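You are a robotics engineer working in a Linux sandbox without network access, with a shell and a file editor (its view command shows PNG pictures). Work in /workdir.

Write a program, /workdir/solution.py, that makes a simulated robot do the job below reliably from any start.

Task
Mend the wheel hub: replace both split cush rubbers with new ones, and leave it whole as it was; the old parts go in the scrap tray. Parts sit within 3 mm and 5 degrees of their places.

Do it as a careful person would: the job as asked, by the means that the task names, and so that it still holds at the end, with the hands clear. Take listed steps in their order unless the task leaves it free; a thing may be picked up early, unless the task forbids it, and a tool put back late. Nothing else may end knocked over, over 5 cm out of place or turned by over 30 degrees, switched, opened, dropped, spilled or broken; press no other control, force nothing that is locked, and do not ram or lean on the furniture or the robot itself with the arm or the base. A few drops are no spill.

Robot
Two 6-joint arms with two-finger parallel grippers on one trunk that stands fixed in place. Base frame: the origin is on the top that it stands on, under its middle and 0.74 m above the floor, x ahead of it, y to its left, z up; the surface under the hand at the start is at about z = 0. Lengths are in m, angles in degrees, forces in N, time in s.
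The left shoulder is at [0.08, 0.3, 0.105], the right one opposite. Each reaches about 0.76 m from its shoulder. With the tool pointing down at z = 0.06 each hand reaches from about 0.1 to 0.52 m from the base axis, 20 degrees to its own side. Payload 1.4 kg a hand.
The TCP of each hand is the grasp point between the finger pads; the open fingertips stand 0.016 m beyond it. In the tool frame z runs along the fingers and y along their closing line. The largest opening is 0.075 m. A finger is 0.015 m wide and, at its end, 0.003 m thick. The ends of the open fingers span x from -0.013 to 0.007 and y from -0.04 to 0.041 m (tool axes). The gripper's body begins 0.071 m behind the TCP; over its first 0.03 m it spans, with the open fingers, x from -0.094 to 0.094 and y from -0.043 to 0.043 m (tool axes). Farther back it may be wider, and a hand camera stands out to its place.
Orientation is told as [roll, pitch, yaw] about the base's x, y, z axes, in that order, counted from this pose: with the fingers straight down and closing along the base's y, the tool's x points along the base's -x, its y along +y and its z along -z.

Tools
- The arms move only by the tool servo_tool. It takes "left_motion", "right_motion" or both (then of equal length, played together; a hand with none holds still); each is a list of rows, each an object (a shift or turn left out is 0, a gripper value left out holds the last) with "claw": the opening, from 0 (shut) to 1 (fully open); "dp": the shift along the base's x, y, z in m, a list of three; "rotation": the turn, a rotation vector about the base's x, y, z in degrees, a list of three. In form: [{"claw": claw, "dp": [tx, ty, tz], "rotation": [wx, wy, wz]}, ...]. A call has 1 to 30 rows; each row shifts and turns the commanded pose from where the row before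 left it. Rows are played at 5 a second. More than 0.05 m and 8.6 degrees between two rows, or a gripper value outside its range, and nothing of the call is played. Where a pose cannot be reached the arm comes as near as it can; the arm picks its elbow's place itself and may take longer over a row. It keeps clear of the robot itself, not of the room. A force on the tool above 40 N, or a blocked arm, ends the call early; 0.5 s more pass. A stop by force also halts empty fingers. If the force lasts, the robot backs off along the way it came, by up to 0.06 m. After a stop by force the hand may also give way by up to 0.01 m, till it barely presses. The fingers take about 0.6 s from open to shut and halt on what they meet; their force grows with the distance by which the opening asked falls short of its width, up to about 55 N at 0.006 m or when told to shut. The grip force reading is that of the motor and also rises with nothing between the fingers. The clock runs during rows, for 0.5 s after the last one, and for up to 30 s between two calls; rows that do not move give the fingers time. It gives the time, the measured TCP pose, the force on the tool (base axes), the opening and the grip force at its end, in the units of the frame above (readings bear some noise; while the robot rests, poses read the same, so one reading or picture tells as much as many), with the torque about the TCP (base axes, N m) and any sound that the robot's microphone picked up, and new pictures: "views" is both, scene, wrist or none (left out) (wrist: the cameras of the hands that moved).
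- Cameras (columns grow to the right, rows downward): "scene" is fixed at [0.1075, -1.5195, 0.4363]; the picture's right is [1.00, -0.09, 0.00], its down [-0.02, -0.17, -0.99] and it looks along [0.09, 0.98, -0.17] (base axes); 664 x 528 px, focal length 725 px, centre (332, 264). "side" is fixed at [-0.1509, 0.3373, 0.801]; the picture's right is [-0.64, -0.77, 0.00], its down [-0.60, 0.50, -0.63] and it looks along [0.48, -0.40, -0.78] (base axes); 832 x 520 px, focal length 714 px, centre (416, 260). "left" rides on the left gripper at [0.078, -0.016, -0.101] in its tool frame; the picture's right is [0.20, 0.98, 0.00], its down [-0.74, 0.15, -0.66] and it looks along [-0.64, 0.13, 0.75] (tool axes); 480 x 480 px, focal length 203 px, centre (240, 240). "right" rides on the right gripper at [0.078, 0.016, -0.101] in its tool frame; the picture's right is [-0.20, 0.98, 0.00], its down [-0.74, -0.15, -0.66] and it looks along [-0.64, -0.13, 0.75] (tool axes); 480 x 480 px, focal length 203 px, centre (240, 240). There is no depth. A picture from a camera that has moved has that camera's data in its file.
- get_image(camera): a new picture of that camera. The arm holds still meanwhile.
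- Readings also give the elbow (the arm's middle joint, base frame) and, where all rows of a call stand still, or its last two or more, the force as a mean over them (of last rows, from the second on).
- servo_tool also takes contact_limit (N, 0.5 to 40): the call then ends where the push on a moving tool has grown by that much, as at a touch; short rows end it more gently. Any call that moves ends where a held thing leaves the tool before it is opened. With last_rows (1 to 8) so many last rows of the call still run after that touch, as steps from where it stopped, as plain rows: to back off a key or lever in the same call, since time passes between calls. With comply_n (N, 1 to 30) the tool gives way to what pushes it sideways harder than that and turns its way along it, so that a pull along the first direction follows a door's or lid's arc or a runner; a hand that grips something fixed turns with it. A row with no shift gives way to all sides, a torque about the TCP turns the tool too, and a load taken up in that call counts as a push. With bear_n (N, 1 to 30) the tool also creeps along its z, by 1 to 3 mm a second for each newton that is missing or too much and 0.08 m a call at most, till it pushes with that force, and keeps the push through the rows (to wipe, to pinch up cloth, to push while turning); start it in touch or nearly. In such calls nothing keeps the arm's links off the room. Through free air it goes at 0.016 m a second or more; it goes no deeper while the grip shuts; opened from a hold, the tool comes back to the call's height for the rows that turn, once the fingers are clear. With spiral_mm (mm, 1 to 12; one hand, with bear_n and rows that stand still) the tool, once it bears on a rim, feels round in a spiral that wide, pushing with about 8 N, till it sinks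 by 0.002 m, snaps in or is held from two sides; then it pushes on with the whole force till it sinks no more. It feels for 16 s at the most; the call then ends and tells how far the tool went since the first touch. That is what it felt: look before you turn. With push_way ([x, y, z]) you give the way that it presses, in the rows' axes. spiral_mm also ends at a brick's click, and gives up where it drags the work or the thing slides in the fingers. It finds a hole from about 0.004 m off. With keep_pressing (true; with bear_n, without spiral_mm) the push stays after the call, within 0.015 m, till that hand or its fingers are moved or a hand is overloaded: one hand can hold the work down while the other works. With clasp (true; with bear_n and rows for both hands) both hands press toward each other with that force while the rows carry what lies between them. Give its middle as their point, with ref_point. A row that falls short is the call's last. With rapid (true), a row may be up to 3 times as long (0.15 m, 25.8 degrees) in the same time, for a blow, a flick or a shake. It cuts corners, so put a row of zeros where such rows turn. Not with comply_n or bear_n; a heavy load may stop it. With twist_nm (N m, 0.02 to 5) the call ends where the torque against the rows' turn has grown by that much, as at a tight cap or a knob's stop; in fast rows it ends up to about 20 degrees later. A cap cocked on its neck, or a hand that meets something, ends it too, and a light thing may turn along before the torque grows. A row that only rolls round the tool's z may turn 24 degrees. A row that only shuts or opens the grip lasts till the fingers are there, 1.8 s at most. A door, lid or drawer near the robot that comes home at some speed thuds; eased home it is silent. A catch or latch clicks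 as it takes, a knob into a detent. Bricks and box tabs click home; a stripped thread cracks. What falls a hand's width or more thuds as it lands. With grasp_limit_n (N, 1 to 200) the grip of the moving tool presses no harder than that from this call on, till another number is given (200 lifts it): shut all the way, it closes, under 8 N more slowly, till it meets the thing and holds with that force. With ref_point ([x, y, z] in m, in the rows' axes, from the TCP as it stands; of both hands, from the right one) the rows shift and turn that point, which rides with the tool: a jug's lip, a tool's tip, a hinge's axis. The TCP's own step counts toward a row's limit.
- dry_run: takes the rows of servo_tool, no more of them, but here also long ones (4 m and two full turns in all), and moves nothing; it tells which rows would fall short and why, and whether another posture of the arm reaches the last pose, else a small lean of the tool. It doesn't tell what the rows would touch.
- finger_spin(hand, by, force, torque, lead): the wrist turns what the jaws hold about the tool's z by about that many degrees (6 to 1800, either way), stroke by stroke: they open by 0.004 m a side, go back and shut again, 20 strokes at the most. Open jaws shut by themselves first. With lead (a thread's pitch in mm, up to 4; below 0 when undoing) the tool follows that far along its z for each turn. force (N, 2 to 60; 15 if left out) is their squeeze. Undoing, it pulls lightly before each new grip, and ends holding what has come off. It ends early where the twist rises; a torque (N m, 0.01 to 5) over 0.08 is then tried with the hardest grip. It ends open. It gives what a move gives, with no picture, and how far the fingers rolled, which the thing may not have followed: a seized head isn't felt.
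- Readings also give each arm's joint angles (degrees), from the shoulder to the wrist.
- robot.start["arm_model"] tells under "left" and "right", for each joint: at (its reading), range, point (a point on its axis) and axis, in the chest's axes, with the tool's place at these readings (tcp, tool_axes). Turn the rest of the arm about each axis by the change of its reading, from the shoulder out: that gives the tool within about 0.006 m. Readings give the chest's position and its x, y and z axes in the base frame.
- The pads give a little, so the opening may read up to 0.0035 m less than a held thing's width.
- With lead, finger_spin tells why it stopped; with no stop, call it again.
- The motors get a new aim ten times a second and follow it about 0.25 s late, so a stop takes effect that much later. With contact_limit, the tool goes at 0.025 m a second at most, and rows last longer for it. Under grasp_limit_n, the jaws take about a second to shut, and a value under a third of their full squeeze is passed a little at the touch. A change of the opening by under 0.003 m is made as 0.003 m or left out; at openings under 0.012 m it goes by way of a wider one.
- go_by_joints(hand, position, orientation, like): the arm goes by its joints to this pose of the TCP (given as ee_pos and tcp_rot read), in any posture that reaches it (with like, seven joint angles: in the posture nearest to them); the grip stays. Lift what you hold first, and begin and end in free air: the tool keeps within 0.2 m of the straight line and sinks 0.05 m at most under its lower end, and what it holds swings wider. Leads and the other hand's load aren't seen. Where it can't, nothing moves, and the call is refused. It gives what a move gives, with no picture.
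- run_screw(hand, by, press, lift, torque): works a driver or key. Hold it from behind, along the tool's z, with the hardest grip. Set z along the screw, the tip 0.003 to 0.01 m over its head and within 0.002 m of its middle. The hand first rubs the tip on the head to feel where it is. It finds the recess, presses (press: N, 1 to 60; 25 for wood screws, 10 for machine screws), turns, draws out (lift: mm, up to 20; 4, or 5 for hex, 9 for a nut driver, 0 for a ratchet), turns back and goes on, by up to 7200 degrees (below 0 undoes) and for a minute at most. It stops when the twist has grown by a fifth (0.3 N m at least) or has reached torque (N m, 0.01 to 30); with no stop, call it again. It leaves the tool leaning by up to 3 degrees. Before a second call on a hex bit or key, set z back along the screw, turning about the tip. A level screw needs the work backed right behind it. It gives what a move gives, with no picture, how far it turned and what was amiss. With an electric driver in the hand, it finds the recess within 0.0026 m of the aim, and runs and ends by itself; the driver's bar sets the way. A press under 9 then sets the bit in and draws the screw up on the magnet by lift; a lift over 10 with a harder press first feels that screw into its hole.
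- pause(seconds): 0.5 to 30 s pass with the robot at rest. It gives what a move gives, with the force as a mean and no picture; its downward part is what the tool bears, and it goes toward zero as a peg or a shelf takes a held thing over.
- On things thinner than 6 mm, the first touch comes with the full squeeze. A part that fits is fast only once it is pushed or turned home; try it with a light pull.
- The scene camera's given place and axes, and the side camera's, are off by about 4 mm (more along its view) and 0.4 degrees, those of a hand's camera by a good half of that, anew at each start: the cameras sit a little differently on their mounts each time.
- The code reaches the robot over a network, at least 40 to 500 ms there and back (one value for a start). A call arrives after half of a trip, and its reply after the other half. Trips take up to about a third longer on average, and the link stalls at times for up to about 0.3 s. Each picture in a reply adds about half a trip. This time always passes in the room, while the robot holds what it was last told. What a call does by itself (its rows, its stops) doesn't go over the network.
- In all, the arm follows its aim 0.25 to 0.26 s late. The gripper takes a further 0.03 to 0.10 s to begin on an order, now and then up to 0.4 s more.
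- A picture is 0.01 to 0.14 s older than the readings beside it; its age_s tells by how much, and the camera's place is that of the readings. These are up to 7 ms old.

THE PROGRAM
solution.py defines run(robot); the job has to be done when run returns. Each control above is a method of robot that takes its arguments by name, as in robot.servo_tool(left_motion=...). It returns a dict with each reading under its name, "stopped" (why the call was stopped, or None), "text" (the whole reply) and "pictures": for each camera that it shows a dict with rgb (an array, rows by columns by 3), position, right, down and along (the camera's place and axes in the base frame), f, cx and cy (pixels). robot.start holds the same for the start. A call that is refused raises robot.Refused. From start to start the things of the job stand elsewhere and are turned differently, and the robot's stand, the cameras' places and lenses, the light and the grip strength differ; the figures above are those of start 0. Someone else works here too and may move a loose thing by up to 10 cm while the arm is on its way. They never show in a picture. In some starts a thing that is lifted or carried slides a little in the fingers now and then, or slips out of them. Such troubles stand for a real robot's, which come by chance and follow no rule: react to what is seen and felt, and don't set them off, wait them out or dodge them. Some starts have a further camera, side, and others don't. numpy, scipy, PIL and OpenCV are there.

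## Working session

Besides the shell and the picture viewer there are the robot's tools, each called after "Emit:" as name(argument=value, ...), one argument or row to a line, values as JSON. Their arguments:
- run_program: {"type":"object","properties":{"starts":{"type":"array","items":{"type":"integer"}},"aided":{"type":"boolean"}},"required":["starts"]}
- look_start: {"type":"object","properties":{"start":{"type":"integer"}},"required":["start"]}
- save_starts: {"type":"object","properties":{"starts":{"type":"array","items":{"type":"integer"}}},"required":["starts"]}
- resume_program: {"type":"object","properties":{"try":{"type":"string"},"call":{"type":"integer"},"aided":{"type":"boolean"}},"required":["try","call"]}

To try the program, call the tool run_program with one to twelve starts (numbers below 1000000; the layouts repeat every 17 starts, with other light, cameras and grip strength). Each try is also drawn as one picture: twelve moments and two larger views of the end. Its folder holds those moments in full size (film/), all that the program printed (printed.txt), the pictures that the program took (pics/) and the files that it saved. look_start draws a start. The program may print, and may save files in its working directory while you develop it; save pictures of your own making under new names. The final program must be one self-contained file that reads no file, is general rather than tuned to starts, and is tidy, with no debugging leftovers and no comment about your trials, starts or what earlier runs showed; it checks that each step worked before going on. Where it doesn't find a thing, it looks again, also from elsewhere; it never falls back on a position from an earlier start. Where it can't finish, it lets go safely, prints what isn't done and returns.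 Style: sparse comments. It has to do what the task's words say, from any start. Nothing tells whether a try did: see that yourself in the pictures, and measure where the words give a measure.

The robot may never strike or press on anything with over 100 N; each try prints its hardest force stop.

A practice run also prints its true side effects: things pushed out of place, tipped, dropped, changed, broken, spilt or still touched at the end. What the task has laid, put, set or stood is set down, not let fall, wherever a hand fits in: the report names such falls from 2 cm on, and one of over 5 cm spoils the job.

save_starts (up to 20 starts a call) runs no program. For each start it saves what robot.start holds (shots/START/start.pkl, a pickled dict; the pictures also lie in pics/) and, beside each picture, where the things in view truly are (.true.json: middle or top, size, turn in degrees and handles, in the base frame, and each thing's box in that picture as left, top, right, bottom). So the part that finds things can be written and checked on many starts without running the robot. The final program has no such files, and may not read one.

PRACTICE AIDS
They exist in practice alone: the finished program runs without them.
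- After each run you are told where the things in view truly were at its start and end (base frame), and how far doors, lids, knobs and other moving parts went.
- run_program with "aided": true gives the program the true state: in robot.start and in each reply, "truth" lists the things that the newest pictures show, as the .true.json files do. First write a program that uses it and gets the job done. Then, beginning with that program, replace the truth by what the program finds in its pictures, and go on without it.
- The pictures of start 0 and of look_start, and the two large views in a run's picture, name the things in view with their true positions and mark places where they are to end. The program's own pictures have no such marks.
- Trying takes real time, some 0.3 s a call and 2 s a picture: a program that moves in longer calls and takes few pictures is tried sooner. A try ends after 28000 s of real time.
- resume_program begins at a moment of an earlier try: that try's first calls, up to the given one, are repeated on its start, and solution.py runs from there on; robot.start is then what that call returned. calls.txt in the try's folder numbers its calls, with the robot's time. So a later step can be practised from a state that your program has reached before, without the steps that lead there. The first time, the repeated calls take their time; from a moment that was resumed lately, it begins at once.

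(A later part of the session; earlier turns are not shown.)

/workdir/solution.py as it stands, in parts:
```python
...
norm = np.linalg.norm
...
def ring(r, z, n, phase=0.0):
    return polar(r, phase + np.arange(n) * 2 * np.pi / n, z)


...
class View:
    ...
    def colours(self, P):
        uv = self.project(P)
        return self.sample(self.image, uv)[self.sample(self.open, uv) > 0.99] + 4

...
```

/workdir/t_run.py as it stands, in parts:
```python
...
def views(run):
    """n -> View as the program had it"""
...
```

```bash
cd /workdir && cat src/7_bench.py src/9_dbg.py
```

```text
PERCHES = [(40, 0.22, 0.22, 25), (45, 0.17, 0.18, 5), (-25, 0.17, 0.18, 10), (95, 0.15, 0.18, 5),
           (5, 0.22, 0.22, 25), (70, 0.22, 0.22, 25), (-95, 0.15, 0.18, 5)]
YAWS = np.arange(-180, 180, 10) * DEG


class Bench(Planner):
    """What is known of the things on the bench, and the ways of looking at them."""

    def __init__(self, robot):
        super().__init__([Arm(robot, "left"), Arm(robot, "right")])
        self.robot, self.calibration = robot, Calibration(self.arms)
        self.hub = self.carrier = self.tray = self.leaflet = None
        self.bare = np.zeros(BENCH.shape[:2], bool)
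        self.kinds, self.closed = [None] * 5, True

    def add(self, kind, T):
        self.things.append(Thing(kind, T))
        return self.things[-1]

    def seat(self, pocket):
        return self.hub.T @ pose(POCKETS[pocket] + Z * SEAT_Z)

    def in_tray(self, place):
        return (np.abs(apply(inv(self.tray.T), place)[:2]) < TRAY_HALF).all()

    def scrapped(self):
        return [thing for thing in self.lying("split") if self.in_tray(thing.middle)]

    def lying(self, kind):
        return [thing for thing in self.things if thing.kind == kind and all(thing is not arm.load for arm in self.arms)]

    def loose(self, kind):
        return [thing for thing in self.lying(kind) if thing not in self.scrapped()]

    def free(self, place):
        P = np.r_[place, 0.005]
        bases = any(abs(P[0] - arm.nominal.base[0]) < 0.05 and abs(P[1] - arm.nominal.base[1]) < 0.115 for arm in self.arms)
        return not bases and to_mast(P) > 0.01 and all(thing.distance(P) > 0.005 for thing in self.things)

    def travel(self, arm, q, opening=None, look=True):
        route = self.route(arm, q, max(arm.width, opening or 0))
        if route is None:
            raise Retry("there is no clear way for the arm")
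        arm.follow(route, opening=None if arm.load else opening, look=look)
        if norm((arm.read - arm.nominal.tool(q))[:3, 3]) > 0.02:
            raise Retry("the arm did not get where it was sent")

    def hover(self, arm, goal, height, opening=None, look=True):
        other = self.arms[arm is self.arms[0]]
        if norm(other.q - other.home) > 0.15:
            self.travel(other, other.home, look=False)
        self.travel(arm, within_range(arm.chain.joints(raised(goal, height))), opening, look)

    def look_round(self, wanted, found, views=(), perches=PERCHES):
        """Look from more and more places until the views show what is wanted."""
        views = list(views)
        for perch in perches:
            for arm in self.arms:
                q = arm.chain.perch(*perch)
                if self.gaps(arm, q, OPEN, alone=True).min() > 0.02:
                    try:
                        self.hover(arm, arm.chain.tool(q), 0, OPEN)
                        views.append(arm.look())
                    except Dropped:
                        raise
                    except Retry as trouble:
                        say("    perch", trouble)  # dbg
                        continue
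            self.bare |= bare_bench(views)
            if found(views):
                return views
        raise Stuck(f"the {wanted} is not to be seen")

    def survey(self):
        fixed = [View(picture) for name, picture in self.robot.start["pictures"].items() if name not in ("left", "right")]
        first, views = [arm.look() for arm in self.arms], []
        for arm in self.arms:
            up = within_range(arm.chain.joints(raised(arm.T, max(0, 0.16 - arm.T[2, 3]))))
            arm.follow([up, arm.chain.perch(0, *PERCHES[0][1:]), arm.chain.perch(*PERCHES[0])], look=True)
            views.append(arm.look())
        views = fixed + views
        wall = self.add("wall", pose(Y * (max(bench_end(bare_bench(views + first[:1])), 0.37) + 0.03)))
        for arm in self.arms:
            homes = np.array([arm.chain.perch(azimuth, 0.2, 0.21, 25) for azimuth in range(-35, 20, 5)])
            centres, radii = arm.chain.balls(homes, hand_balls(arm.side, OPEN))
            arm.home = homes[np.argmax((wall.distance(centres) - radii).min(1) > 0.035)]
        say("  wall", wall.T[1, 3], self.arms[0].home / DEG)  # dbg
        if not self.spot_carrier(views):
            views = self.look_round("hub", self.spot_carrier, views, PERCHES[1:])
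        for view in first + views:
            if view.arm:
                view.T = view.arm.chain.tool(view.q) @ view.mount
        self.leaflet = self.add("leaflet", find_leaflet(first + views[len(fixed):], self.hub.T))
        if not self.spot_tray(views):
            views = self.look_round("tray", self.spot_tray, views, PERCHES[1:])
        self.look_round("pair of new rubbers", lambda views: self.spot_loose(views, "good", 2), views, PERCHES[1:])

    def spot_carrier(self, views):
        first = self.carrier is None
        for height in (0,) if self.closed else (-PIN_Z, 0):
            for guess in spot(views, CARRIER_DISC, height):
                seen = False
                for view in views[-2:]:
                    T = find_carrier(view, guess, (0.03, 0.06))
                    if T is not None:
                        seen, guess = True, self.calibration.learn(view, T, Z * PLATE_Z, PLATE_Z + height, unmoved=first)
                if seen:
                    if first:
                        self.carrier, self.hub = self.add("carrier", guess), self.add("hub", guess)
                    self.carrier.T = nearest_turn(guess, self.carrier.T)
                    if self.closed:
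                        self.hub.T = self.carrier.T
                    return True
        return False

    def spot_hub(self, views):
        for guess, view in itertools.product(spot(views, HUB_DISC), views[-2:]):
            T = find_hub(view, guess, (0.03,))
            if T is not None:
                self.hub.T, self.kinds = nearest_turn(T, self.hub.T), [None] * 5
                return True
        return False

    def spot_tray(self, views):
        T = find_tray(views, self.tray.T if self.tray else None)
        if T is None:
            return False
        self.tray = self.tray or self.add("tray", T)
        T = T @ pose(R=spin(Z, np.pi * (T[:3, 0] @ self.tray.T[:3, 0] < 0)))
        for thing in self.scrapped():
            thing.T = T @ inv(self.tray.T) @ thing.T
        self.tray.T = T
        return True

    def spot_loose(self, views, kind, count):
        """Note the rubbers of this kind that are on the bench; tells whether there are so many."""
        self.things = [thing for thing in self.things if thing not in self.loose(kind)]
        for place, score in spot_rubbers(views, kind):
            say("      spot", place, round(score, 2), self.free(place))  # dbg
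            if score > 0.6 and self.free(place) and len(self.loose(kind)) < count:
                self.add(kind, upright(place))
        return len(self.loose(kind)) == count

    def see_carrier(self, arm, learn=True):
        view = arm.look()
        T = find_carrier(view, self.carrier.T)
        if T is None:
            self.carrier.missing = True
            raise Retry("the carrier is not in sight")
        if learn and view.share(apply(T, CARRIER)) > 0.6:
            T = self.calibration.learn(view, T, Z * PLATE_Z, PLATE_Z - PIN_Z * (not self.closed))
        say("      share", round(view.share(apply(T, CARRIER)), 2))  # dbg
        self.carrier.T = T
        if self.closed:
            self.hub.T = T
        return T

    def see_hub(self, view):
        T = track_hub(view, self.hub.T, self.kinds) if any(self.kinds) else None
        if T is None:
            T = find_hub(view, self.hub.T)
            if T is None:
                self.hub.missing = True
                raise Retry("the hub is not in sight")
        self.hub.T = T if view.arm.load else self.calibration.learn(view, T, Z * FACE_Z, FACE_Z)
        return self.hub.T

    def see_rubber(self, arm, rubber):
        T = find_rubber(arm.look(), rubber.middle, rubber.kind, 0.13)
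        if T is None:
            self.things.remove(rubber)
            raise Retry(f"the {rubber} is not in sight")
        return pose(apply(T, MIDDLE), turn(swing(rubber.T[:3, 2], T[:3, 2])) @ rubber.T[:3, :3]) @ pose(-MIDDLE)

    def see_load(self, arm):
        """Measure how the thing sits in the fingers. Gives the view with that thing marked as hidden."""
        view, guess = arm.look(), arm.T @ arm.hold
        if arm.load is self.carrier:
            T = find_carrier(view, guess, (0.015, 0.03))
            if T is None:
                raise Unseen("the carrier is not seen in the fingers")
        else:
            P = squashed(arm)
            T, quality = track(view, arm.T @ arm.grasped, lambda eye: silhouette(eye, P, STEP[arm.load.kind]), MIDDLE,
                               (6, 4, 3, 2, 2), (0.002, 0.002, 0.0008, 0.002, 0.002, 0.002))
            say("      held", round(quality, 2), (apply(inv(arm.T) @ T, MIDDLE) * 1000).round(1), (apply(arm.grasped, MIDDLE) * 1000).round(1))  # dbg
        view.cover(apply(T, CARRIER if arm.load is self.carrier else RUBBER * 1.05))
        arm.load.T, arm.hold = T, inv(arm.T) @ T
        say("      hold", brief(arm.hold), "world", brief(T))  # dbg
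        return view


def squashed(arm):
    """The shape of the rubber that the fingers squeeze."""
    across = inv(arm.hold)[:3, 1]
    return RUBBER - np.outer(RUBBER @ across, across) * max(0, 1 - (arm.width + 0.0007) / (2 * RUBBER_R))


import pickle, os, time
np.set_printoptions(precision=4, suppress=True, linewidth=200)
QUIET = ["      pocket"]
RECORDS, VIEWS, LINES = [], [], []
TRUTH = {}


def say(*a):
    LINES.append(" ".join(str(x) for x in a))
    if str(a[0]).startswith("!"):
        print(*a)


def brief(T, z=0.0):
    return f"{(apply(T, Z * z) * 1000).round(1)} rot {np.degrees(rotvec(T[:3, :3])).round(1)}"


def record(arm, reply):
    RECORDS.append((arm.name, {k: v for k, v in reply.items() if k != "pictures"}))
    n = arm.name
    say(f"    [{len(RECORDS) - 2}] t {reply.get('time')} {n} {reply[n + '_ee_pos']} {reply[n + '_tcp_rot']} F {reply[n + '_force']} w {reply[n + '_gripper_width']} {reply[n + '_grasp_force']}",
        str(reply.get("stopped") or "")[:150], reply.get("sound") or "")
    if reply.get("stopped") and "as much as was asked" not in reply["stopped"] or reply.get("sound"):
        say("   note", len(RECORDS) - 2, str(reply.get("stopped"))[:160], reply.get("sound"))
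    if reply.get("truth") and arm.load is not None and arm.grasped is not None:
        want = {"good": "cush rubber", "split": "split cush rubber", "carrier": "sprocket carrier"}[arm.load.kind]
        G = arm.T @ arm.grasped
        p = apply(G, Z * 0.082 if arm.load.kind == "carrier" else MIDDLE)
        near = sorted((norm(np.array(t["centre"]) - p), i) for i, t in enumerate(reply["truth"]) if t["name"] == want and "centre" in t)
        if near:
            t = reply["truth"][near[0][1]]
            d = (np.array(t["centre"]) - p) * 1000
            if abs(d[2]) > 4 + 5 * (arm.load.kind == "carrier") or abs(t["tilt"] - tilt_of(G) / DEG) > 4:
                say("   SLIDE", len(RECORDS) - 2, want, (arm.T[:3, :3].T @ d).round(1), "tilt", t["tilt"], round(tilt_of(G) / DEG), "w", arm.width)
    if reply.get("truth"):
        new = [f"{t['name'][:7]} {t['centre']} {t['yaw']} {t['tilt']}" for t in reply["truth"] if "centre" in t and any(k in t["name"] for k in ("cush", "carrier", "spacer", "wheel hub", "tray")) and "leaflet" not in t["name"]]
        fresh = [t for t in new if t not in TRUTH]
        TRUTH.update({t: 1 for t in new})
        if fresh:
            say("      TRUTH", "; ".join(fresh))


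def keep(arm, view):
    VIEWS.append((len(RECORDS) - 2, arm.name, view, arm.T, arm.width))
    if len(VIEWS) > 12:
        flush(len(VIEWS) - 12)


def flush(upto):
    for i in range(upto):
        if VIEWS[i] is not None:
            n, name, view, T, width = VIEWS[i]
            cv2.imwrite(f"o{n:03d}_{name}.jpg", overlay(view, 2, 3)[..., ::-1], [cv2.IMWRITE_JPEG_QUALITY, 85])
            KEPT.append(dict(n=n, name=name, T=view.T, tool=T, width=width, position=view.picture["position"]))
            VIEWS[i] = None


KEPT = []


def finish(robot):
    last = robot.get_image(camera="scene")
    END = last.get("truth")
    say("    END", END)
    flush(len(VIEWS))
    open("log.txt", "w").write("\n".join(LINES) + "\n")
    pickle.dump((RECORDS, KEPT), open("log.pkl", "wb"))


def overlay(view, k=2, last=3):
    im = cv2.resize(np.clip(255 * (np.asarray(view.picture["rgb"]) / 255) ** 0.8, 0, 255).astype(np.uint8), None, fx=k, fy=k, interpolation=cv2.INTER_CUBIC)
    hid = cv2.resize(view.open, None, fx=k, fy=k, interpolation=cv2.INTER_NEAREST) < 0.5
    im[..., 2][hid] = np.minimum(255, im[..., 2][hid].astype(int) + 45)
    for uv, ok in getattr(view, "drawn", [])[-last:]:
        for u, o in zip((uv + 0.5) * k - 0.5, ok):
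            if np.abs(u).max() < 5000:
                cv2.circle(im, (int(round(u[0])), int(round(u[1]))), 1, (0, 255, 0) if o else (255, 0, 255), -1)
    return im


BIAS = []


def tr(arm):
    for name, r in RECORDS[::-1][:1]:
        for t in r.get("truth") or []:
            if t["name"] == "cush rubber" and norm(np.array(t["centre"]) - apply(arm.T @ arm.hold, MIDDLE)) < 0.02:
                return f"true z {t['centre'][2] * 1000 - 62:.0f} tilt {t['tilt']}"
            if "carrier" in t["name"] and arm.load.kind == "carrier":
                return f"true {t['centre']} tilt {t['tilt']}"
```

```bash
cd /workdir && cat src/8_job.py
```

```text
LEANS = np.array([0, 8, 16, 26, 38]) * DEG
RUBBER_GAP, CARRIER_GAP, GRIP_DEPTH = 0.042, 0.06, 0.0105
CARRIER_SQUEEZE = 0.039  # Full force on the boss, yet never so narrow as to pinch the spacer.
TWIST, RELAY_COST = 10 * DEG, 4.0


def onto(tool, hold, target):
    """The tool pose, turned as little as can be, that stands a held rubber on the target."""
    T = pose(R=turn(swing((tool @ hold)[:3, 2], target[:3, 2]))) @ tool
    return pose(apply(target, MIDDLE) - apply(T @ hold, MIDDLE)) @ T


def resting(hold, places, yaws):
    """Tool poses that rest a held rubber on these places, as upright as a lean of the tool allows."""
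    lean = swing(DOWN @ hold[:3, 2], Z)
    R = turn(lean * min(1, LEANS[-1] / max(norm(lean), 1e-6)) * (norm(lean) < 70 * DEG)) @ DOWN
    tilt = norm(swing(R @ hold[:3, 2], Z))
    rise = RUBBER_H / 2 * np.cos(tilt) + RUBBER_R * np.sin(tilt)
    return (pose(places[:, None] + Z * rise, spin(Z, yaws) @ R) @ pose(-apply(hold, MIDDLE))).reshape(-1, 4, 4)


class Job(Bench):
    checked = begun = False
    setbacks, last_look, random = 0, np.zeros(3), np.random.default_rng(0)

    def best(self, arm, poses, hover, opening, skip, extra=0.0):
        """The cheapest of these tool poses and its cost. After repeated setbacks, others get their chance."""
        cost = self.rate(arm, poses, (0, hover), opening, skip) + extra
        choice = (cost + self.random.uniform(0, 0.8 * max(0, self.setbacks - 1), len(cost))).argmin()
        return cost[choice], poses[choice]

    def seize(self, arm, thing, grip, see, heights, opening):
        """Come down on a thing, looking at each height. grip is the tool pose for where it is thought to be."""
        local = inv(thing.T) @ grip
        self.hover(arm, grip, heights[0], opening)
        for height in heights[1:] + (0,):
            planned, thing.T = thing.T, see()
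            if norm((thing.T - planned)[:3, 3]) > 0.02 or norm(rotvec(thing.T[:3, :3] @ planned[:3, :3].T)) > 15 * DEG:
                raise Retry(f"the {thing} is not where it was thought to be")
            if height:
                arm.glide(raised(thing.T @ local, height), look=True)
        arm.settle(thing.T @ local, 0.0012, contact_limit=12)
        if norm((arm.T - thing.T @ local)[:3, 3]) > 0.004:
            raise Retry(f"the fingers did not get round the {thing}")
        arm.grip(CARRIER_SQUEEZE if thing is self.carrier else 0)
        arm.load = thing
        arm.hold = arm.grasped = inv(arm.T) @ thing.T
        if thing not in self.things:
            self.things.append(thing)

    def let_go(self, arm, rise):
        thing, arm.load = arm.load, None
        thing.T = arm.T @ arm.hold
        arm.grip(CARRIER_GAP if thing is self.carrier else RUBBER_GAP)
        arm.glide(raised(arm.T, rise), look=True)

    def take_carrier(self):
        T = self.carrier.T
        yaw, lean = lattice(yaw_of(T) + np.arange(40) * FIFTH / 8, LEANS).T
        grips = T @ stance(Z * 0.094, yaw - yaw_of(T), lean, TIP - 0.002 * X)
        over_hub = norm((T - self.hub.T)[:2, 3]) < 0.15
        options = []
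        for arm in self.arms:
            cost = 4 * lean + 0.5 * np.abs(wrap(yaw - yaw_of(T) - np.pi, FIFTH))
            if self.checked:
                cost += self.rate(arm, self.hub.T @ inv(T) @ grips, (0, 0.035), CARRIER_GAP, (self.hub, self.carrier))
            cost, grip = self.best(arm, grips, 0.04, CARRIER_GAP, (self.carrier, self.hub)[:1 + over_hub], cost)
            if np.isfinite(cost) and not self.checked:
                cost += self.parking(arm, inv(grip) @ T)[0]
            options.append((cost, arm, grip))
        cost, arm, grip = min(options, key=lambda option: option[0])
        say("  take carrier", arm.name, [round(float(o[0]), 2) for o in options], (arm.chain.joints(grip) / DEG).round())  # dbg
        if not np.isfinite(cost):
            raise Retry("no arm reaches the carrier")
        if self.checked:
            self.hover(arm, self.hub.T @ inv(T) @ grip, 0.025, OPEN)
            self.see_hub(arm.look())
        self.seize(arm, self.carrier, grip, lambda: self.see_carrier(arm), (0.05, 0.016), CARRIER_GAP)
        self.closed = False
        goal = raised(arm.T, 0.036)
        arm.glide(goal, pace=0.006)
        say("  lift", arm.force)  # dbg
        arm.glide(goal, look=True)
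        self.see_load(arm)

    def open_places(self, radius, spacing, skip):
        """Bare places on the bench for a thing of this radius, near the hub, and their costs."""
        room = cv2.distanceTransform(self.bare.astype(np.uint8), cv2.DIST_L2, 5)[::spacing, ::spacing] * CELL
        P, room = BENCH[::spacing, ::spacing][room > radius], room[room > radius]
        gap = np.min([thing.distance(P) - (thing.kind == "good") * 0.025 for thing in self.things if thing is not skip], 0)
        cost = 3 * norm(P - self.hub.T[:3, 3], axis=1) + 2 * ramp(np.minimum(gap, room + 0.01), radius + 0.045, radius) ** 2
        order = np.argsort(cost)
        order = order[gap[order] > radius][:120]
        return P[order], cost[order]

    def parking(self, arm, hold):
        P, cost = self.open_places(0.09, 4, self.carrier)
        if not len(P):
            return np.inf, None
        out = np.arctan2(*(P - arm.chain.base)[:, 1::-1].T)
        yaw = out[:, None] + np.array([0, -30, 30, -60, 60]) * DEG - yaw_of(inv(hold) @ pose(R=DOWN))
        places = pose(P[:, None] - Z * PIN_Z, spin(Z, yaw)).reshape(-1, 4, 4)
        return self.best(arm, places @ inv(hold), 0.09, CARRIER_GAP, (self.carrier,), np.repeat(cost, 5))

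    def park(self, arm):
        cost, goal = self.parking(arm, arm.hold)
        if not np.isfinite(cost):
            raise Retry("there is no room for the carrier")
        place = goal @ arm.hold
        say("  park", brief(place), round(cost, 2))  # dbg
        self.hover(arm, goal, 0.03)
        with contextlib.suppress(Unseen):
            self.see_load(arm)
        arm.glide(raised(place @ inv(arm.hold), 0.011))
        hanging = min(arm.force[2], -4)
        for _ in range(7):
            arm.shift(-0.004 * Z, look=False)
            if arm.force[2] > hanging + 9:
                break
        say("  down", round(1000 * (arm.T @ arm.hold - place)[2, 3], 1), arm.force)  # dbg
        arm.ease()
        self.let_go(arm, 0.06)
        self.see_carrier(arm)

    def inspect(self, arms=None):
        """Look at the open hub from above, from another side than the last time."""
        options = []
        for arm in arms or self.arms:
            goals = stance(apply(self.hub.T, Z * FACE_Z), YAWS, 20 * DEG, (0.033, 0, 0.09))
            stale = 3 * ramp(goals[:, :3, 0] @ self.last_look, 0.5, 1)
            cost, goal = self.best(arm, goals, 0, OPEN, (), stale)
            options.append((cost + norm((arm.T - goal)[:3, 3]), arm, goal))
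        _, arm, goal = min(options, key=lambda option: option[0])
        self.last_look = goal[:3, 0]
        self.hover(arm, goal, 0, OPEN)
        view = arm.look()
        seen = pocket_kinds(view, self.see_hub(view))
        say("  pockets", seen, self.kinds)  # dbg
        self.kinds = [new or old for old, new in zip(self.kinds, seen)]
        if not self.begun and None not in self.kinds and (self.kinds.count("split"), self.kinds.count("good")) != (2, 3):
            self.kinds = [None] * 5
            raise Retry("the pockets do not show two split and three good rubbers")
        return view

    def destinations(self, kind):
        if kind == "good":
            return [self.seat(pocket) for pocket in range(5) if self.kinds[pocket] == "empty"]
        places = [self.tray.T @ pose((x, 0, TRAY_FLOOR)) for x in (0.028, -0.028, 0.042, -0.042)]
        return [T for T in places if all(thing.distance(T[:3, 3]) > 0.025 for thing in self.scrapped())][:2]

    def grasp(self, rubber, skip, targets):
        """The cheapest arm and tool pose for taking a rubber that is then to go to one of the targets."""
        axis = rubber.T[:3, 2]
        options = []
        for arm, lean in itertools.product(self.arms, LEANS):
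            if abs(axis[2]) > 0.7:
                tip = Z * (RUBBER_H / 2 - GRIP_DEPTH + 0.004 * np.sin(lean))
                grips = pose(rubber.middle, turn(swing(Z, axis))) @ stance(tip, YAWS, lean, TIP)
                places = np.vstack([stance(apply(T, MIDDLE + tip), YAWS, lean, TIP) for T in targets])
                onward = self.best(arm, places, 0.045, RUBBER_GAP, (self.hub, rubber))[0] + 4 * lean
            else:
                yaw, tilt = lattice(np.arctan2(axis[1], axis[0]) + [0, np.pi], [lean, -lean]).T
                grips = stance(rubber.middle, yaw, tilt, 0.011 * Z)
                onward = 4 * (lean if rubber.kind == "split" else LEANS[-1] - lean)
            cost, grip = self.best(arm, grips, 0.045, RUBBER_GAP, skip)
            options.append((cost + min(onward, RELAY_COST + lean), arm, grip))
        cost, arm, grip = min(options, key=lambda option: option[0])
        say("  grasp", rubber, arm.name, round(cost, 2), "lean", round(tilt_of(grip @ pose(R=DOWN)) / DEG), (arm.chain.joints(grip) / DEG).round())  # dbg
        if not np.isfinite(cost):
            raise Retry(f"no arm reaches the {rubber}")
        return arm, grip

    def pull(self, pocket):
        rubber = Thing(self.kinds[pocket], self.seat(pocket))
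        arm, grip = self.grasp(rubber, (self.hub,), self.destinations(rubber.kind) or [rubber.T])

        def see():
            self.see_hub(arm.look())
            return self.seat(pocket)

        self.seize(arm, rubber, grip, see, (0.045, 0.016), RUBBER_GAP)
        start, self.kinds[pocket], self.begun = arm.T, None, True
        for _ in range(8):
            arm.wriggle(0.007 * (arm.force[2] > -10), TWIST, 24)
            say("   pull", round((arm.T - start)[2, 3] * 1000, 1), arm.force)  # dbg
            if (arm.T - start)[2, 3] > 0.016:
                break
        else:
            raise Retry(f"the {rubber} does not come out")
        arm.glide(raised(start, 0.045), pace=0.006, look=True)
        self.kinds[pocket] = "empty"
        self.see_hub(self.see_load(arm))

    def pick(self, rubber):
        arm, grip = self.grasp(rubber, (rubber,), self.destinations(rubber.kind))
        if self.calibration.count(arm) < 3:
            self.inspect([arm])
        self.seize(arm, rubber, grip, lambda: self.see_rubber(arm, rubber), (0.09, 0.02), RUBBER_GAP)
        arm.glide(raised(arm.T, 0.06), look=True)
        self.see_load(arm)

    def set_down(self, arm, goal):
        arm.glide(raised(goal, 0.035))
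        arm.glide(raised(goal, 0.005))
        arm.glide(raised(goal, -0.003), pace=0.005, contact_limit=6)
        self.let_go(arm, 0.07)

    def set_aside(self, arm):
        rubber = arm.load
        P, cost = self.open_places(0.035, 5, rubber)
        goals = resting(arm.hold, P, YAWS[::3])
        cost, goal = self.best(arm, goals, 0.06, RUBBER_GAP, (rubber,), np.repeat(cost, len(YAWS[::3])))
        say("  set aside", brief(goal), round(cost, 2))  # dbg
        if not np.isfinite(cost):
            raise Retry(f"there is no room for the {rubber}")
        self.hover(arm, goal, 0.06, look=False)
        self.set_down(arm, goal)
        rubber.T = self.see_rubber(arm, rubber)

    def dump(self, arm):
        rubber = arm.load

        def plan():
            places = np.array([T[:3, 3] for T in self.destinations("split")])
            goals = resting(arm.hold, places, YAWS)
            return self.best(arm, goals, 0.045, RUBBER_GAP, (rubber,), 0.5 * norm(goals[:, :3, 0] - arm.T[:3, 0], axis=1))

        cost, goal = plan()
        if not np.isfinite(cost):
            return self.set_aside(arm)
        self.hover(arm, goal, 0.07)
        before, hold = self.tray.T, arm.hold
        if not self.spot_tray([self.see_load(arm)]):
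            self.tray.missing = True
            raise Retry("the tray is not in sight")
        if norm((self.tray.T - before)[:3, 3]) > 0.015 or abs(yaw_of(inv(before) @ self.tray.T)) > 10 * DEG:
            raise Retry("the tray is not where it was thought to be")
        self.set_down(arm, pose((self.tray.T - before)[:3, 3] + apply(goal @ hold, MIDDLE) - apply(goal @ arm.hold, MIDDLE)) @ goal)
        places = spot_rubbers([arm.look()], "split", "red")
        say("  in tray", [(place.round(3), round(score, 2)) for place, score in places], rubber.middle)  # dbg
        if not any(norm(place - rubber.middle[:2]) < 0.03 for place, _ in places):
            self.things.remove(rubber)
            raise Retry("the split rubber is not seen in the tray")

    def press(self, arm, height_now, twist, firm, most):
        """Push the load down until it is home or the push is at its most. Gives the height that is left."""
        height = height_now()
        for _ in range(12):
            arm.wriggle(-np.clip((most - arm.force[2]) / 5000, 0.0015, 0.005), twist * (height > 0.003), 8)
            before, height = height, height_now()
            say("   push", len(RECORDS) - 2, round(height * 1000, 1), arm.force, tr(arm))  # dbg
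            if height < -0.003 or before - height < 0.0006 and arm.force[2] > (firm if height < 0.002 else most - 4):
                break
        return height

    def insert(self, arm):
        pockets = [pocket for pocket in range(5) if self.kinds[pocket] == "empty"]
        lean = norm(swing(arm.hold[:3, 2], Z))
        options = [(*self.best(arm, resting(arm.hold, self.seat(pocket)[None, :3, 3], YAWS), 0.045, RUBBER_GAP,
                               (self.hub, arm.load)), pocket) for pocket in pockets]
        cost, goal, pocket = min(options, key=lambda option: option[0])
        say("  insert", pocket, round(cost, 2), round(lean / DEG))  # dbg
        if cost + 4 * lean > RELAY_COST + lean + 1:
            return self.set_aside(arm)

        def offset():
            view, held = arm.look(), arm.T @ arm.hold
            view.cover(apply(held, RUBBER * 1.05))
            self.see_hub(view)
            return apply(held, MIDDLE) - apply(self.seat(pocket), MIDDLE)

        self.hover(arm, goal, 0.045)
        planned = self.hub.T
        if norm((self.see_hub(self.see_load(arm)) - planned)[:3, 3]) > 0.02:
            raise Retry("the hub is not where it was thought to be")
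        arm.glide(raised(onto(arm.T, arm.hold, self.seat(pocket)), 0.026), look=True)
        off = offset()
        bias = arm.T[:3, :2] @ (BIAS.pop(0) if BIAS else (0, 0)) * (0.001, 0.001, 0)  # dbg
        for height in (0.021, 0.018, 0.017):
            off = off - bias  # dbg
            arm.shift(Z * height - off)
            off = offset()
            say("   line", len(RECORDS) - 2, (np.r_[arm.T[:3, :2].T @ (off * (1, 1, 0)), off[2]] * 1000).round(1), tr(arm))  # dbg
            if norm(off[:2]) < 0.0012:
                break
        self.kinds[pocket] = None
        arm.wriggle(0.008 - off[2], TWIST, 24, radius=0.0022)
        off = offset()
        say("   entry", len(RECORDS) - 2, (np.r_[arm.T[:3, :2].T @ (off * (1, 1, 0)), off[2]] * 1000).round(1), tr(arm), arm.force)  # dbg
        if off[2] > 0.013 or self.press(arm, lambda: offset()[2], TWIST, 17, 33) > 0.006:
            arm.wriggle(0.02 - (arm.chain.tool(arm.aim) - arm.T)[2, 3] - offset()[2], TWIST, 24)
            arm.glide(raised(arm.T, 0.025))
            self.kinds[pocket] = "empty"
            raise Retry("the rubber does not go into its pocket")
        arm.ease()
        self.things.remove(arm.load)
        self.kinds[pocket] = "good"
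        self.let_go(arm, 0.03)
        view = arm.look()
        self.see_hub(view)
        say("  seat error", round(1000 * seat_height(view, self.seat(pocket)), 1))  # dbg

    def check_hub(self):
        view = self.inspect()
        say("  seat errors", [round(1000 * seat_height(view, self.seat(pocket)), 1) for pocket in range(5)])  # dbg
        self.checked = True

    def mount(self, arm):
        place = self.hub.T

        def height_now():
            self.see_load(arm)
            heights = apply(inv(place) @ self.carrier.T, POCKETS + Z * PIN_Z)[:, 2] - PIN_Z
            return heights.mean() if np.ptp(heights) < 0.003 else heights.max()

        self.checked = False
        self.hover(arm, place @ inv(arm.hold), 0.035)
        for radius in (0, 0.002, 0.004):
            self.see_load(arm)
            arm.settle(raised(place @ inv(arm.hold), 0.025))
            arm.wriggle(-0.013, 0, 16 if radius else 4, radius)
            height = height_now()
            say("  mount", radius, round(height * 1000, 1), arm.force)  # dbg
            if height < 0.0185:
                height = self.press(arm, height_now, 0, 3, 18)
                break
            arm.shift(0.016 * Z)
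        if abs(height) > 0.003:
            arm.glide(raised(place @ inv(arm.hold), 0.036), pace=0.005, touching=True)
            raise Retry("the pins do not go home in the rubbers")
        arm.ease()
        self.let_go(arm, 0.05)
        T = inv(place) @ self.see_carrier(arm, learn=False)
        say("  carrier", brief(T, PLATE_Z))  # dbg
        if abs(apply(T, Z * PLATE_Z)[2] - PLATE_Z) > 0.0028 or tilt_of(T) > 2.5 * DEG:
            raise Retry("the carrier does not sit home")
        self.checked = self.closed = True

    def step(self):
        """Do the next thing that is due."""
        arm = next((arm for arm in self.arms if arm.load), None)
        if arm and arm.load is self.carrier:
            return self.mount(arm) if self.checked else self.park(arm)
        for thing, found in ((self.carrier, self.spot_carrier), (self.hub, self.spot_hub), (self.tray, self.spot_tray)):
            if thing.missing:
                self.look_round(thing, found)
                thing.missing = False
                return None
        if arm:
            return self.dump(arm) if arm.load.kind == "split" else self.insert(arm)
        if norm((self.carrier.T - self.hub.T)[:2, 3]) < 0.15:
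            return self.take_carrier()
        if None in self.kinds:
            return self.inspect()
        if "split" in self.kinds:
            return self.pull(self.kinds.index("split"))
        for kind, count in (("split", 2 - len(self.scrapped())), ("good", self.kinds.count("empty"))):
            if count > 0 and not self.loose(kind):
                return self.look_round(f"{kind} rubber", lambda views: self.spot_loose(views, kind, count) or self.loose(kind))
            if count > 0:
                return self.pick(self.loose(kind)[0])
        return self.take_carrier() if self.checked else self.check_hub()

    def after_drop(self):
        arm = next(arm for arm in self.arms if arm.load)
        thing, arm.load = arm.load, None
        self.checked = False
        if thing is self.carrier:
            thing.missing = True
        else:
            self.things.remove(thing)
        arm.grip(CARRIER_GAP if thing is self.carrier else RUBBER_GAP)
        arm.glide(raised(arm.T, np.clip(0.17 - arm.T[2, 3], 0, 0.05)))

    def work(self):
        self.survey()
        for _ in range(70):
            try:
                self.step()
                self.setbacks = 0
            except Retry as trouble:
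                say("!", len(RECORDS) - 2, trouble)  # dbg
                self.setbacks += 1
                if self.setbacks > 6:
                    raise Stuck(trouble)
                if isinstance(trouble, Dropped):
                    self.after_drop()
            if self.closed and self.checked:
                return
        raise Stuck("the job makes no headway")

    def withdraw(self):
        """Put down whatever is held and take both hands clear."""
        for arm in self.arms:
            with contextlib.suppress(Retry):
                if arm.load:
                    self.park(arm) if arm.load is self.carrier else self.set_aside(arm)
            with contextlib.suppress(Retry):
                if arm.load:
                    arm.glide(raised(arm.T, -arm.T[2, 3]), contact_limit=8)
                    self.let_go(arm, 0.06)
            arm.load = None
            with contextlib.suppress(Retry):
                self.travel(arm, arm.home, look=False)

    def undone(self):
        split = 2 - len(self.scrapped()) if self.tray else 2
        open_pockets = 5 - self.kinds.count("good") if self.begun else 2
        return ([f"{split} split rubber(s) not in the scrap tray"] * (split > 0)
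                + [f"{open_pockets} pocket(s) without a good rubber"] * (open_pockets > 0)
                + ["the carrier is not back on the hub"] * (not self.closed))


def run(robot):
    job = Job(robot)
    try:
        job.work()
    except Exception as reason:
        import traceback  # dbg
        say("  trace", traceback.format_exc()[-600:])  # dbg
        print(f"Not finished ({reason}):", "; ".join(job.undone()))
    job.withdraw()
    finish(robot)  # dbg
```

```bash
cd /workdir && cat t_run.py ed.py sm.py lg.py build.py mont.py; ls runs | tail -40; ls runs/020_start23 | head -30; du -sh runs; df -h . | tail -1
```

```text
import pickle, glob, json, numpy as np, cv2
import solution as S, util
def views(run):
    """n -> View as the program had it"""
    R,K=pickle.load(open(run+'/log.pkl','rb'))
    pics=[(f[:-5],json.load(open(f))) for f in sorted(glob.glob(run+'/pics/*.json')) if 'true' not in f]
    out={}
    for k in K:
        for f,d in pics:
            if f.endswith(k['name']) and np.allclose(d['position'],k['position'],atol=1e-6):
                v=S.View(util.load(f)); 
                v.T=S.inv(k['tool'])@k['T']
                for p in S.gripper_outlines(k['width']): v.cover(p)
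                v.open=cv2.erode(v.open,np.ones((3,3))); v.T=k['T']; v.tool=k['tool']; v.width=k['width']; v.file=f
                v.truth=R[k['n']+1][1].get('truth'); out[k['n']]=v; break
    return out
def sub(f,a,b,n=1):
    f=[x for x in __import__('glob').glob(f'src/{f}*')][0]
    s=open(f).read(); assert a in s,(f,a); open(f,'w').write(s.replace(a,b,n))
def between(f,a,b,new):
    f=[x for x in __import__('glob').glob(f'src/{f}*')][0]
    s=open(f).read(); i=s.index(a); j=s.index(b,i+1) if b else len(s); open(f,'w').write(s[:i]+new+s[j:])
import sys,glob,re
for pre in sys.argv[1:]:
  for d in sorted(glob.glob(f'runs/{pre}*'),key=lambda d:(d[:8],int(d.split('start')[1].split('_')[0]))):
    print('==',d)
    for l in open(d+'/log.txt'):
        if not l.startswith('    '): print(re.sub(r' +',' ',l.rstrip()).replace('[ ','[').replace(', ',' ').replace('np.float64','').replace('array','')[:170])
import sys,re
run=sys.argv[1]; a=int(sys.argv[2]); b=int(sys.argv[3]); skip=sys.argv[4:] or ['offsets','route','glide off','spot']
n=-1
for l in open(run+'/log.txt' if '/' in run else __import__('glob').glob(f'runs/{run}*')[0]+'/log.txt'):
    m=re.match(r'    \[(-?\d+)\]',l)
    if m: n=int(m.group(1))
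    if a<=n<=b and not any(l.strip().startswith(k) for k in skip): print(re.sub(r' +',' ',l.rstrip()).replace('[ ','[').replace(', ',' ')[:210])
import glob,sys
final=len(sys.argv)>1 and sys.argv[1]=='final'
out=''
for f in sorted(glob.glob('src/*.py')):
    if final and 'dbg' in f: continue
    out+=''.join(l for l in open(f) if not (final and l.rstrip().endswith('# dbg')))
if len(sys.argv)>1 and not final: out+=open(sys.argv[1]).read()
open('solution.py','w').write(out); compile(out,'solution.py','exec')
import sys
from PIL import Image, ImageDraw
def mont(files,out,cols=3,scale=1.0):
    ims=[Image.open(f).convert('RGB') for f in files]
    w=int(max(i.size[0] for i in ims)*scale); h=int(max(i.size[1] for i in ims)*scale)
    M=Image.new('RGB',(w*min(cols,len(ims)),h*((len(ims)+cols-1)//cols)))
    for k,(f,i) in enumerate(zip(files,ims)):
        i=i.resize((int(i.size[0]*scale),int(i.size[1]*scale)),Image.LANCZOS)
        ImageDraw.Draw(i).text((3,3),f.split('/')[-1],fill='yellow')
        M.paste(i,((k%cols)*w,(k//cols)*h))
    M.save(out)
if __name__=='__main__':
    mont(sys.argv[3:],'v/m.png',int(sys.argv[1]),float(sys.argv[2]))
011_start0
012_start0
012_start1
013_start2
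013_start3
013_start4
013_start5
014_start10
014_start11
014_start6
014_start7
014_start8
014_start9
015_start3
015_start8
016_start8
017_start11
017_start3
017_start5
017_start8
018_start3
018_start8
019_start12
019_start13
019_start14
019_start15
019_start16
019_start17
019_start19
019_start21
020_start17
020_start21
020_start22
020_start23
020_start24
020_start25
020_start26
020_start27
020_start28
020_start31
calls.txt
film
film.png
log.pkl
log.txt
o000_left.jpg
o000_right.jpg
o001_left.jpg
o002_right.jpg
o004_left.jpg
o006_right.jpg
o007_right.jpg
o008_right.jpg
o012_right.jpg
o013_right.jpg
o020_right.jpg
o021_right.jpg
o023_left.jpg
o024_left.jpg
o031_left.jpg
o032_left.jpg
o037_left.jpg
o038_left.jpg
o039_left.jpg
o046_left.jpg
o047_left.jpg
o053_left.jpg
o054_left.jpg
o056_right.jpg
o058_left.jpg
1.5G	runs
/dev/vda        252G  3.0G   79G   4% /
```

```bash
cd /workdir && python3 build.py && cat > t_col.py <<'E'
import glob,sys,numpy as np,pickle
import solution as S, t_run
np.set_printoptions(precision=2,suppress=True,linewidth=200)
rows=[]
for run in sorted(glob.glob('runs/019*')+glob.glob('runs/020*')+glob.glob('runs/014*')+glob.glob('runs/013*')):
    try: V=t_run.views(run)
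    except Exception as e: print(run,e); continue
    for name in ('left','right'):
        acc={}
        for n,v in V.items():
            if not v.file.endswith(name) or not v.truth: continue
            m=(v.classes['bench']>0.8)&(v.open>0.5)
            if m.sum()<2000: continue
            b=np.median(v.image[m],0)+4
            acc.setdefault('bench',[]).append(b)
            for t in v.truth:
                if 'centre' not in t: continue
                c=np.array(t['centre'])
                if t['name']=='split cush rubber' and c[2]<0.03: key='tray_split'; P=c+S.ring(0.010,0.014,16)
                elif t['name']=='split cush rubber' and abs(c[2]-0.062)<0.003 and 8<n: key='hub_split'; P=c+S.ring(0.010,0.014,16)
                elif t['name']=='cush rubber' and c[2]<0.02: key='good'; P=c+S.ring(0.010,0.014,16)
                else: continue
                if np.linalg.norm(c-v.eye)>0.25: continue
                col=v.colours(P)
                if len(col)>12: acc.setdefault(key,[]).append(np.median(col,0))
        if 'bench' not in acc: continue
        b=np.median(acc['bench'],0)
        out=f"{run[5:]:12s} {name:5s} bench {b.round(0)} lr {np.log(b[0]/b[1]):.2f} lb {np.log(b[2]/b[1]):.2f}"
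        for key in ('tray_split','hub_split','good'):
            if key in acc:
                c=np.median(acc[key],0); r=np.log(c/b)
                out+=f" | {key} raw {np.log(c[0]/c[1]):.2f} {np.log(c[2]/c[1]):.2f} rel {r[0]-r[1]:.2f} {r[2]-r[1]:.2f} g {c[1]/b[1]:.2f}"
        print(out)
E
python3 t_col.py
```

```text
013_start2   left  bench [69. 97. 89.] lr -0.34 lb -0.09 | tray_split raw 0.13 -0.13 rel 0.48 -0.04 g 1.13 | hub_split raw 0.14 -0.12 rel 0.48 -0.03 g 1.18 | good raw -0.19 0.05 rel 0.15 0.14 g 0.51
013_start2   right bench [70. 98. 90.] lr -0.34 lb -0.08 | hub_split raw 0.14 -0.11 rel 0.48 -0.03 g 1.17 | good raw -0.07 0.14 rel 0.27 0.22 g 0.40
013_start3   left  bench [71. 96. 81.] lr -0.31 lb -0.17 | tray_split raw 0.20 -0.22 rel 0.50 -0.05 g 1.11 | hub_split raw 0.18 -0.21 rel 0.49 -0.04 g 1.19 | good raw -0.03 0.05 rel 0.28 0.22 g 0.40
013_start3   right bench [67. 94. 81.] lr -0.33 lb -0.14 | hub_split raw 0.16 -0.20 rel 0.49 -0.06 g 1.14 | good raw -0.08 0.07 rel 0.25 0.21 g 0.36
013_start4   left  bench [55. 78. 68.] lr -0.35 lb -0.13 | tray_split raw 0.12 -0.15 rel 0.46 -0.02 g 1.27 | hub_split raw 0.11 -0.16 rel 0.46 -0.03 g 1.28
013_start4   right bench [63. 92. 85.] lr -0.38 lb -0.08 | hub_split raw 0.12 -0.34 rel 0.50 -0.26 g 1.19
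013_start5   left  bench [61. 94. 85.] lr -0.43 lb -0.10 | tray_split raw 0.08 -0.15 rel 0.52 -0.05 g 1.14 | hub_split raw 0.07 -0.14 rel 0.50 -0.04 g 1.28
013_start5   right bench [ 74. 101.  90.] lr -0.32 lb -0.12 | hub_split raw 0.17 -0.81 rel 0.49 -0.69 g 1.03 | good raw -0.07 0.08 rel 0.25 0.20 g 0.46
014_start10  left  bench [49. 67. 56.] lr -0.31 lb -0.18 | tray_split raw 0.18 -0.20 rel 0.49 -0.02 g 0.82 | hub_split raw 0.17 -0.23 rel 0.48 -0.05 g 1.20 | good raw -0.05 0.02 rel 0.26 0.20 g 0.72
014_start10  right bench [50. 71. 63.] lr -0.34 lb -0.12
014_start11  left  bench [52. 72. 64.] lr -0.33 lb -0.12 | tray_split raw 0.18 -0.15 rel 0.51 -0.03 g 0.92 | hub_split raw 0.13 -0.17 rel 0.46 -0.05 g 0.97 | good raw -0.08 0.07 rel 0.25 0.19 g 0.65
014_start11  right bench [46. 65. 55.] lr -0.33 lb -0.16 | hub_split raw 0.17 -0.20 rel 0.50 -0.04 g 1.08 | good raw -0.12 -0.06 rel 0.21 0.10 g 0.33
014_start6   left  bench [ 73. 107.  97.] lr -0.37 lb -0.09 | tray_split raw 0.13 -0.12 rel 0.50 -0.03 g 1.08 | hub_split raw 0.12 -0.13 rel 0.50 -0.04 g 1.18 | good raw -0.09 0.12 rel 0.28 0.21 g 0.39
014_start6   right bench [ 71. 100.  88.] lr -0.33 lb -0.13 | hub_split raw 0.13 -0.17 rel 0.47 -0.04 g 1.24 | good raw -0.06 0.03 rel 0.27 0.16 g 0.40
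014_start7   left  bench [54. 77. 71.] lr -0.37 lb -0.09 | tray_split raw 0.21 -0.11 rel 0.57 -0.02 g 1.08 | hub_split raw 0.10 -0.12 rel 0.46 -0.02 g 0.97 | good raw -0.13 0.12 rel 0.24 0.21 g 0.50
014_start7   right bench [49. 68. 59.] lr -0.33 lb -0.13 | tray_split raw 0.58 -0.23 rel 0.92 -0.10 g 0.56 | hub_split raw 0.14 -0.16 rel 0.47 -0.03 g 1.16 | good raw -0.14 0.03 rel 0.19 0.16 g 0.48
014_start8   left  bench [59. 83. 74.] lr -0.34 lb -0.12 | tray_split raw 0.64 -0.15 rel 0.98 -0.03 g 0.55 | hub_split raw 0.15 -0.15 rel 0.49 -0.04 g 0.97 | good raw -0.12 0.07 rel 0.22 0.18 g 0.52
014_start8   right bench [49. 74. 69.] lr -0.41 lb -0.06
014_start9   left  bench [56. 76. 64.] lr -0.31 lb -0.16 | tray_split raw 0.19 -0.21 rel 0.50 -0.05 g 1.03 | hub_split raw 0.18 -0.19 rel 0.49 -0.03 g 1.12 | good raw -0.03 0.06 rel 0.27 0.22 g 0.41
014_start9   right bench [59. 88. 78.] lr -0.40 lb -0.12 | hub_split raw 0.09 -0.14 rel 0.48 -0.02 g 1.15 | good raw -0.13 0.11 rel 0.27 0.23 g 0.62
019_start12  left  bench [70. 98. 87.] lr -0.33 lb -0.12 | tray_split raw 0.15 -0.15 rel 0.48 -0.03 g 1.01 | hub_split raw 0.12 -0.14 rel 0.45 -0.03 g 1.10 | good raw -0.08 0.11 rel 0.26 0.22 g 0.37
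019_start12  right bench [ 77. 108.  98.] lr -0.34 lb -0.10 | hub_split raw 0.12 -0.14 rel 0.46 -0.04 g 1.04 | good raw -0.11 0.10 rel 0.24 0.20 g 0.37
019_start13  left  bench [68. 95. 88.] lr -0.34 lb -0.08 | tray_split raw 0.16 -0.12 rel 0.50 -0.05 g 1.11 | hub_split raw 0.15 -0.12 rel 0.48 -0.04 g 1.13 | good raw -0.10 0.10 rel 0.23 0.17 g 0.46
019_start13  right bench [61. 90. 85.] lr -0.38 lb -0.05 | hub_split raw 0.11 -0.10 rel 0.49 -0.05 g 1.16 | good raw -0.11 0.16 rel 0.27 0.21 g 0.49
019_start14  left  bench [ 80. 106.  91.] lr -0.28 lb -0.16 | tray_split raw 0.25 -0.21 rel 0.53 -0.05 g 1.05 | hub_split raw 0.19 -0.18 rel 0.47 -0.03 g 1.07 | good raw -0.01 0.06 rel 0.27 0.21 g 0.39
019_start14  right bench [ 71. 105.  98.] lr -0.40 lb -0.07 | tray_split raw 0.19 -0.13 rel 0.58 -0.06 g 0.80 | hub_split raw 0.08 -0.11 rel 0.48 -0.04 g 0.98 | good raw -0.16 0.05 rel 0.23 0.12 g 0.42
019_start15  left  bench [55. 81. 74.] lr -0.39 lb -0.10 | tray_split raw 0.10 -0.14 rel 0.50 -0.04 g 1.30 | hub_split raw 0.11 -0.15 rel 0.50 -0.05 g 1.11 | good raw -0.19 0.06 rel 0.20 0.16 g 0.58
019_start15  right bench [56. 83. 73.] lr -0.38 lb -0.12
019_start16  left  bench [69. 98. 89.] lr -0.36 lb -0.10 | tray_split raw 0.14 -0.12 rel 0.50 -0.02 g 1.29 | hub_split raw 0.11 -0.12 rel 0.47 -0.02 g 1.37 | good raw -0.09 0.14 rel 0.28 0.24 g 0.35
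019_start16  right bench [ 72. 102.  94.] lr -0.35 lb -0.08 | hub_split raw 0.12 -0.11 rel 0.47 -0.03 g 1.40 | good raw -0.10 0.13 rel 0.26 0.21 g 0.53
019_start17  left  bench [58. 81. 74.] lr -0.33 lb -0.09 | tray_split raw 0.15 -0.15 rel 0.48 -0.06 g 1.25 | hub_split raw 0.15 -0.15 rel 0.48 -0.06 g 1.10 | good raw -0.09 0.09 rel 0.24 0.18 g 0.76
019_start17  right bench [57. 90. 85.] lr -0.45 lb -0.05 | hub_split raw 0.03 -0.09 rel 0.49 -0.05 g 1.22 | good raw -0.26 0.13 rel 0.20 0.18 g 0.39
019_start19  left  bench [ 76. 111.  97.] lr -0.39 lb -0.13 | tray_split raw 0.11 -0.18 rel 0.49 -0.05 g 1.24 | hub_split raw 0.11 -0.16 rel 0.49 -0.03 g 1.13 | good raw -0.17 0.04 rel 0.22 0.17 g 0.55
019_start19  right bench [67. 95. 84.] lr -0.35 lb -0.13 | hub_split raw 0.10 -0.18 rel 0.45 -0.05 g 1.14 | good raw -0.10 0.04 rel 0.25 0.17 g 0.65
019_start21  left  bench [67. 99. 86.] lr -0.38 lb -0.13 | tray_split raw 0.13 -0.16 rel 0.51 -0.03 g 1.20 | hub_split raw 0.12 -0.17 rel 0.50 -0.04 g 1.38 | good raw -0.11 0.10 rel 0.27 0.23 g 0.39
019_start21  right bench [60. 90. 77.] lr -0.40 lb -0.15 | tray_split raw 0.43 -0.26 rel 0.83 -0.11 g 0.52 | hub_split raw 0.13 -0.93 rel 0.52 -0.77 g 1.05 | good raw -0.15 0.08 rel 0.25 0.23 g 0.32
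020_start17  left  bench [57. 81. 73.] lr -0.36 lb -0.10 | tray_split raw 0.16 -0.16 rel 0.51 -0.06 g 1.17 | hub_split raw 0.13 -0.14 rel 0.49 -0.03 g 1.13 | good raw -0.08 0.11 rel 0.28 0.21 g 0.37
020_start17  right bench [56. 89. 84.] lr -0.46 lb -0.05 | hub_split raw 0.03 -0.09 rel 0.49 -0.04 g 1.17 | good raw -0.22 0.14 rel 0.24 0.19 g 0.59
020_start21  left  bench [ 70. 100.  90.] lr -0.35 lb -0.11 | tray_split raw 0.13 -0.16 rel 0.49 -0.05 g 1.29 | hub_split raw 0.12 -0.18 rel 0.48 -0.07 g 1.41 | good raw -0.09 0.10 rel 0.26 0.21 g 0.44
020_start21  right bench [59. 88. 76.] lr -0.41 lb -0.16 | tray_split raw 0.15 -0.22 rel 0.56 -0.06 g 0.91 | hub_split raw 0.09 -0.20 rel 0.50 -0.05 g 1.38 | good raw -0.14 0.08 rel 0.27 0.24 g 0.34
020_start22  left  bench [ 74. 106.  94.] lr -0.36 lb -0.12 | tray_split raw 0.15 -0.16 rel 0.51 -0.04 g 1.22 | hub_split raw 0.14 -0.17 rel 0.50 -0.05 g 1.38
020_start22  right bench [ 77. 110.  99.] lr -0.35 lb -0.10 | hub_split raw 0.12 -0.13 rel 0.47 -0.03 g 1.37 | good raw -0.11 0.18 rel 0.24 0.28 g 0.40
020_start23  left  bench [47. 73. 70.] lr -0.44 lb -0.05 | tray_split raw 0.04 -0.09 rel 0.48 -0.04 g 0.79 | hub_split raw 0.06 -0.07 rel 0.50 -0.03 g 0.98
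020_start23  right bench [46. 72. 68.] lr -0.45 lb -0.06 | hub_split raw 0.05 -0.10 rel 0.50 -0.04 g 0.91 | good raw -0.15 0.07 rel 0.30 0.13 g 0.49
020_start24  left  bench [ 75. 104.  93.] lr -0.33 lb -0.11 | tray_split raw 0.15 -0.16 rel 0.48 -0.06 g 1.27 | hub_split raw 0.13 -0.13 rel 0.46 -0.02 g 1.26 | good raw -0.09 0.08 rel 0.24 0.19 g 0.47
020_start24  right bench [ 73. 107.  96.] lr -0.38 lb -0.11 | hub_split raw 0.09 -0.14 rel 0.47 -0.03 g 1.13
020_start25  left  bench [53. 75. 68.] lr -0.34 lb -0.09 | tray_split raw 0.31 -0.13 rel 0.65 -0.03 g 0.66 | hub_split raw 0.14 -0.16 rel 0.48 -0.06 g 0.93 | good raw -0.16 0.02 rel 0.18 0.11 g 0.58
020_start25  right bench [47. 63. 55.] lr -0.31 lb -0.14
020_start26  left  bench [55. 78. 74.] lr -0.35 lb -0.06 | tray_split raw 0.14 -0.13 rel 0.49 -0.08 g 1.20 | hub_split raw 0.12 -0.13 rel 0.47 -0.07 g 1.23 | good raw -0.11 0.12 rel 0.24 0.18 g 0.75
020_start26  right bench [62. 88. 80.] lr -0.34 lb -0.09 | hub_split raw 0.14 -0.13 rel 0.48 -0.05 g 1.30 | good raw -0.10 0.12 rel 0.24 0.21 g 0.57
020_start27  left  bench [ 78. 113. 105.] lr -0.37 lb -0.07 | tray_split raw 0.13 -0.11 rel 0.50 -0.04 g 0.85 | hub_split raw 0.11 -0.10 rel 0.48 -0.02 g 1.30 | good raw -0.09 0.12 rel 0.28 0.20 g 0.69
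020_start27  right bench [ 75. 109. 106.] lr -0.37 lb -0.02
020_start28  left  bench [60. 88. 80.] lr -0.38 lb -0.09 | tray_split raw 0.13 -0.12 rel 0.51 -0.03 g 1.07 | hub_split raw 0.12 -0.11 rel 0.50 -0.02 g 1.07 | good raw -0.08 0.10 rel 0.31 0.20 g 0.51
020_start28  right bench [70. 99. 90.] lr -0.35 lb -0.10 | hub_split raw 0.12 -0.14 rel 0.46 -0.04 g 1.13 | good raw -0.11 0.08 rel 0.24 0.18 g 0.38
020_start31  left  bench [61. 89. 79.] lr -0.38 lb -0.11 | tray_split raw 0.11 -0.17 rel 0.49 -0.06 g 1.07 | hub_split raw 0.09 -0.14 rel 0.47 -0.03 g 1.10 | good raw -0.15 0.13 rel 0.23 0.24 g 0.38
020_start31  right bench [58. 92. 86.] lr -0.46 lb -0.07 | tray_split raw 0.05 -0.14 rel 0.51 -0.07 g 0.97 | hub_split raw 0.03 -0.11 rel 0.49 -0.05 g 1.00 | good raw -0.16 0.05 rel 0.30 0.12 g 0.49
```

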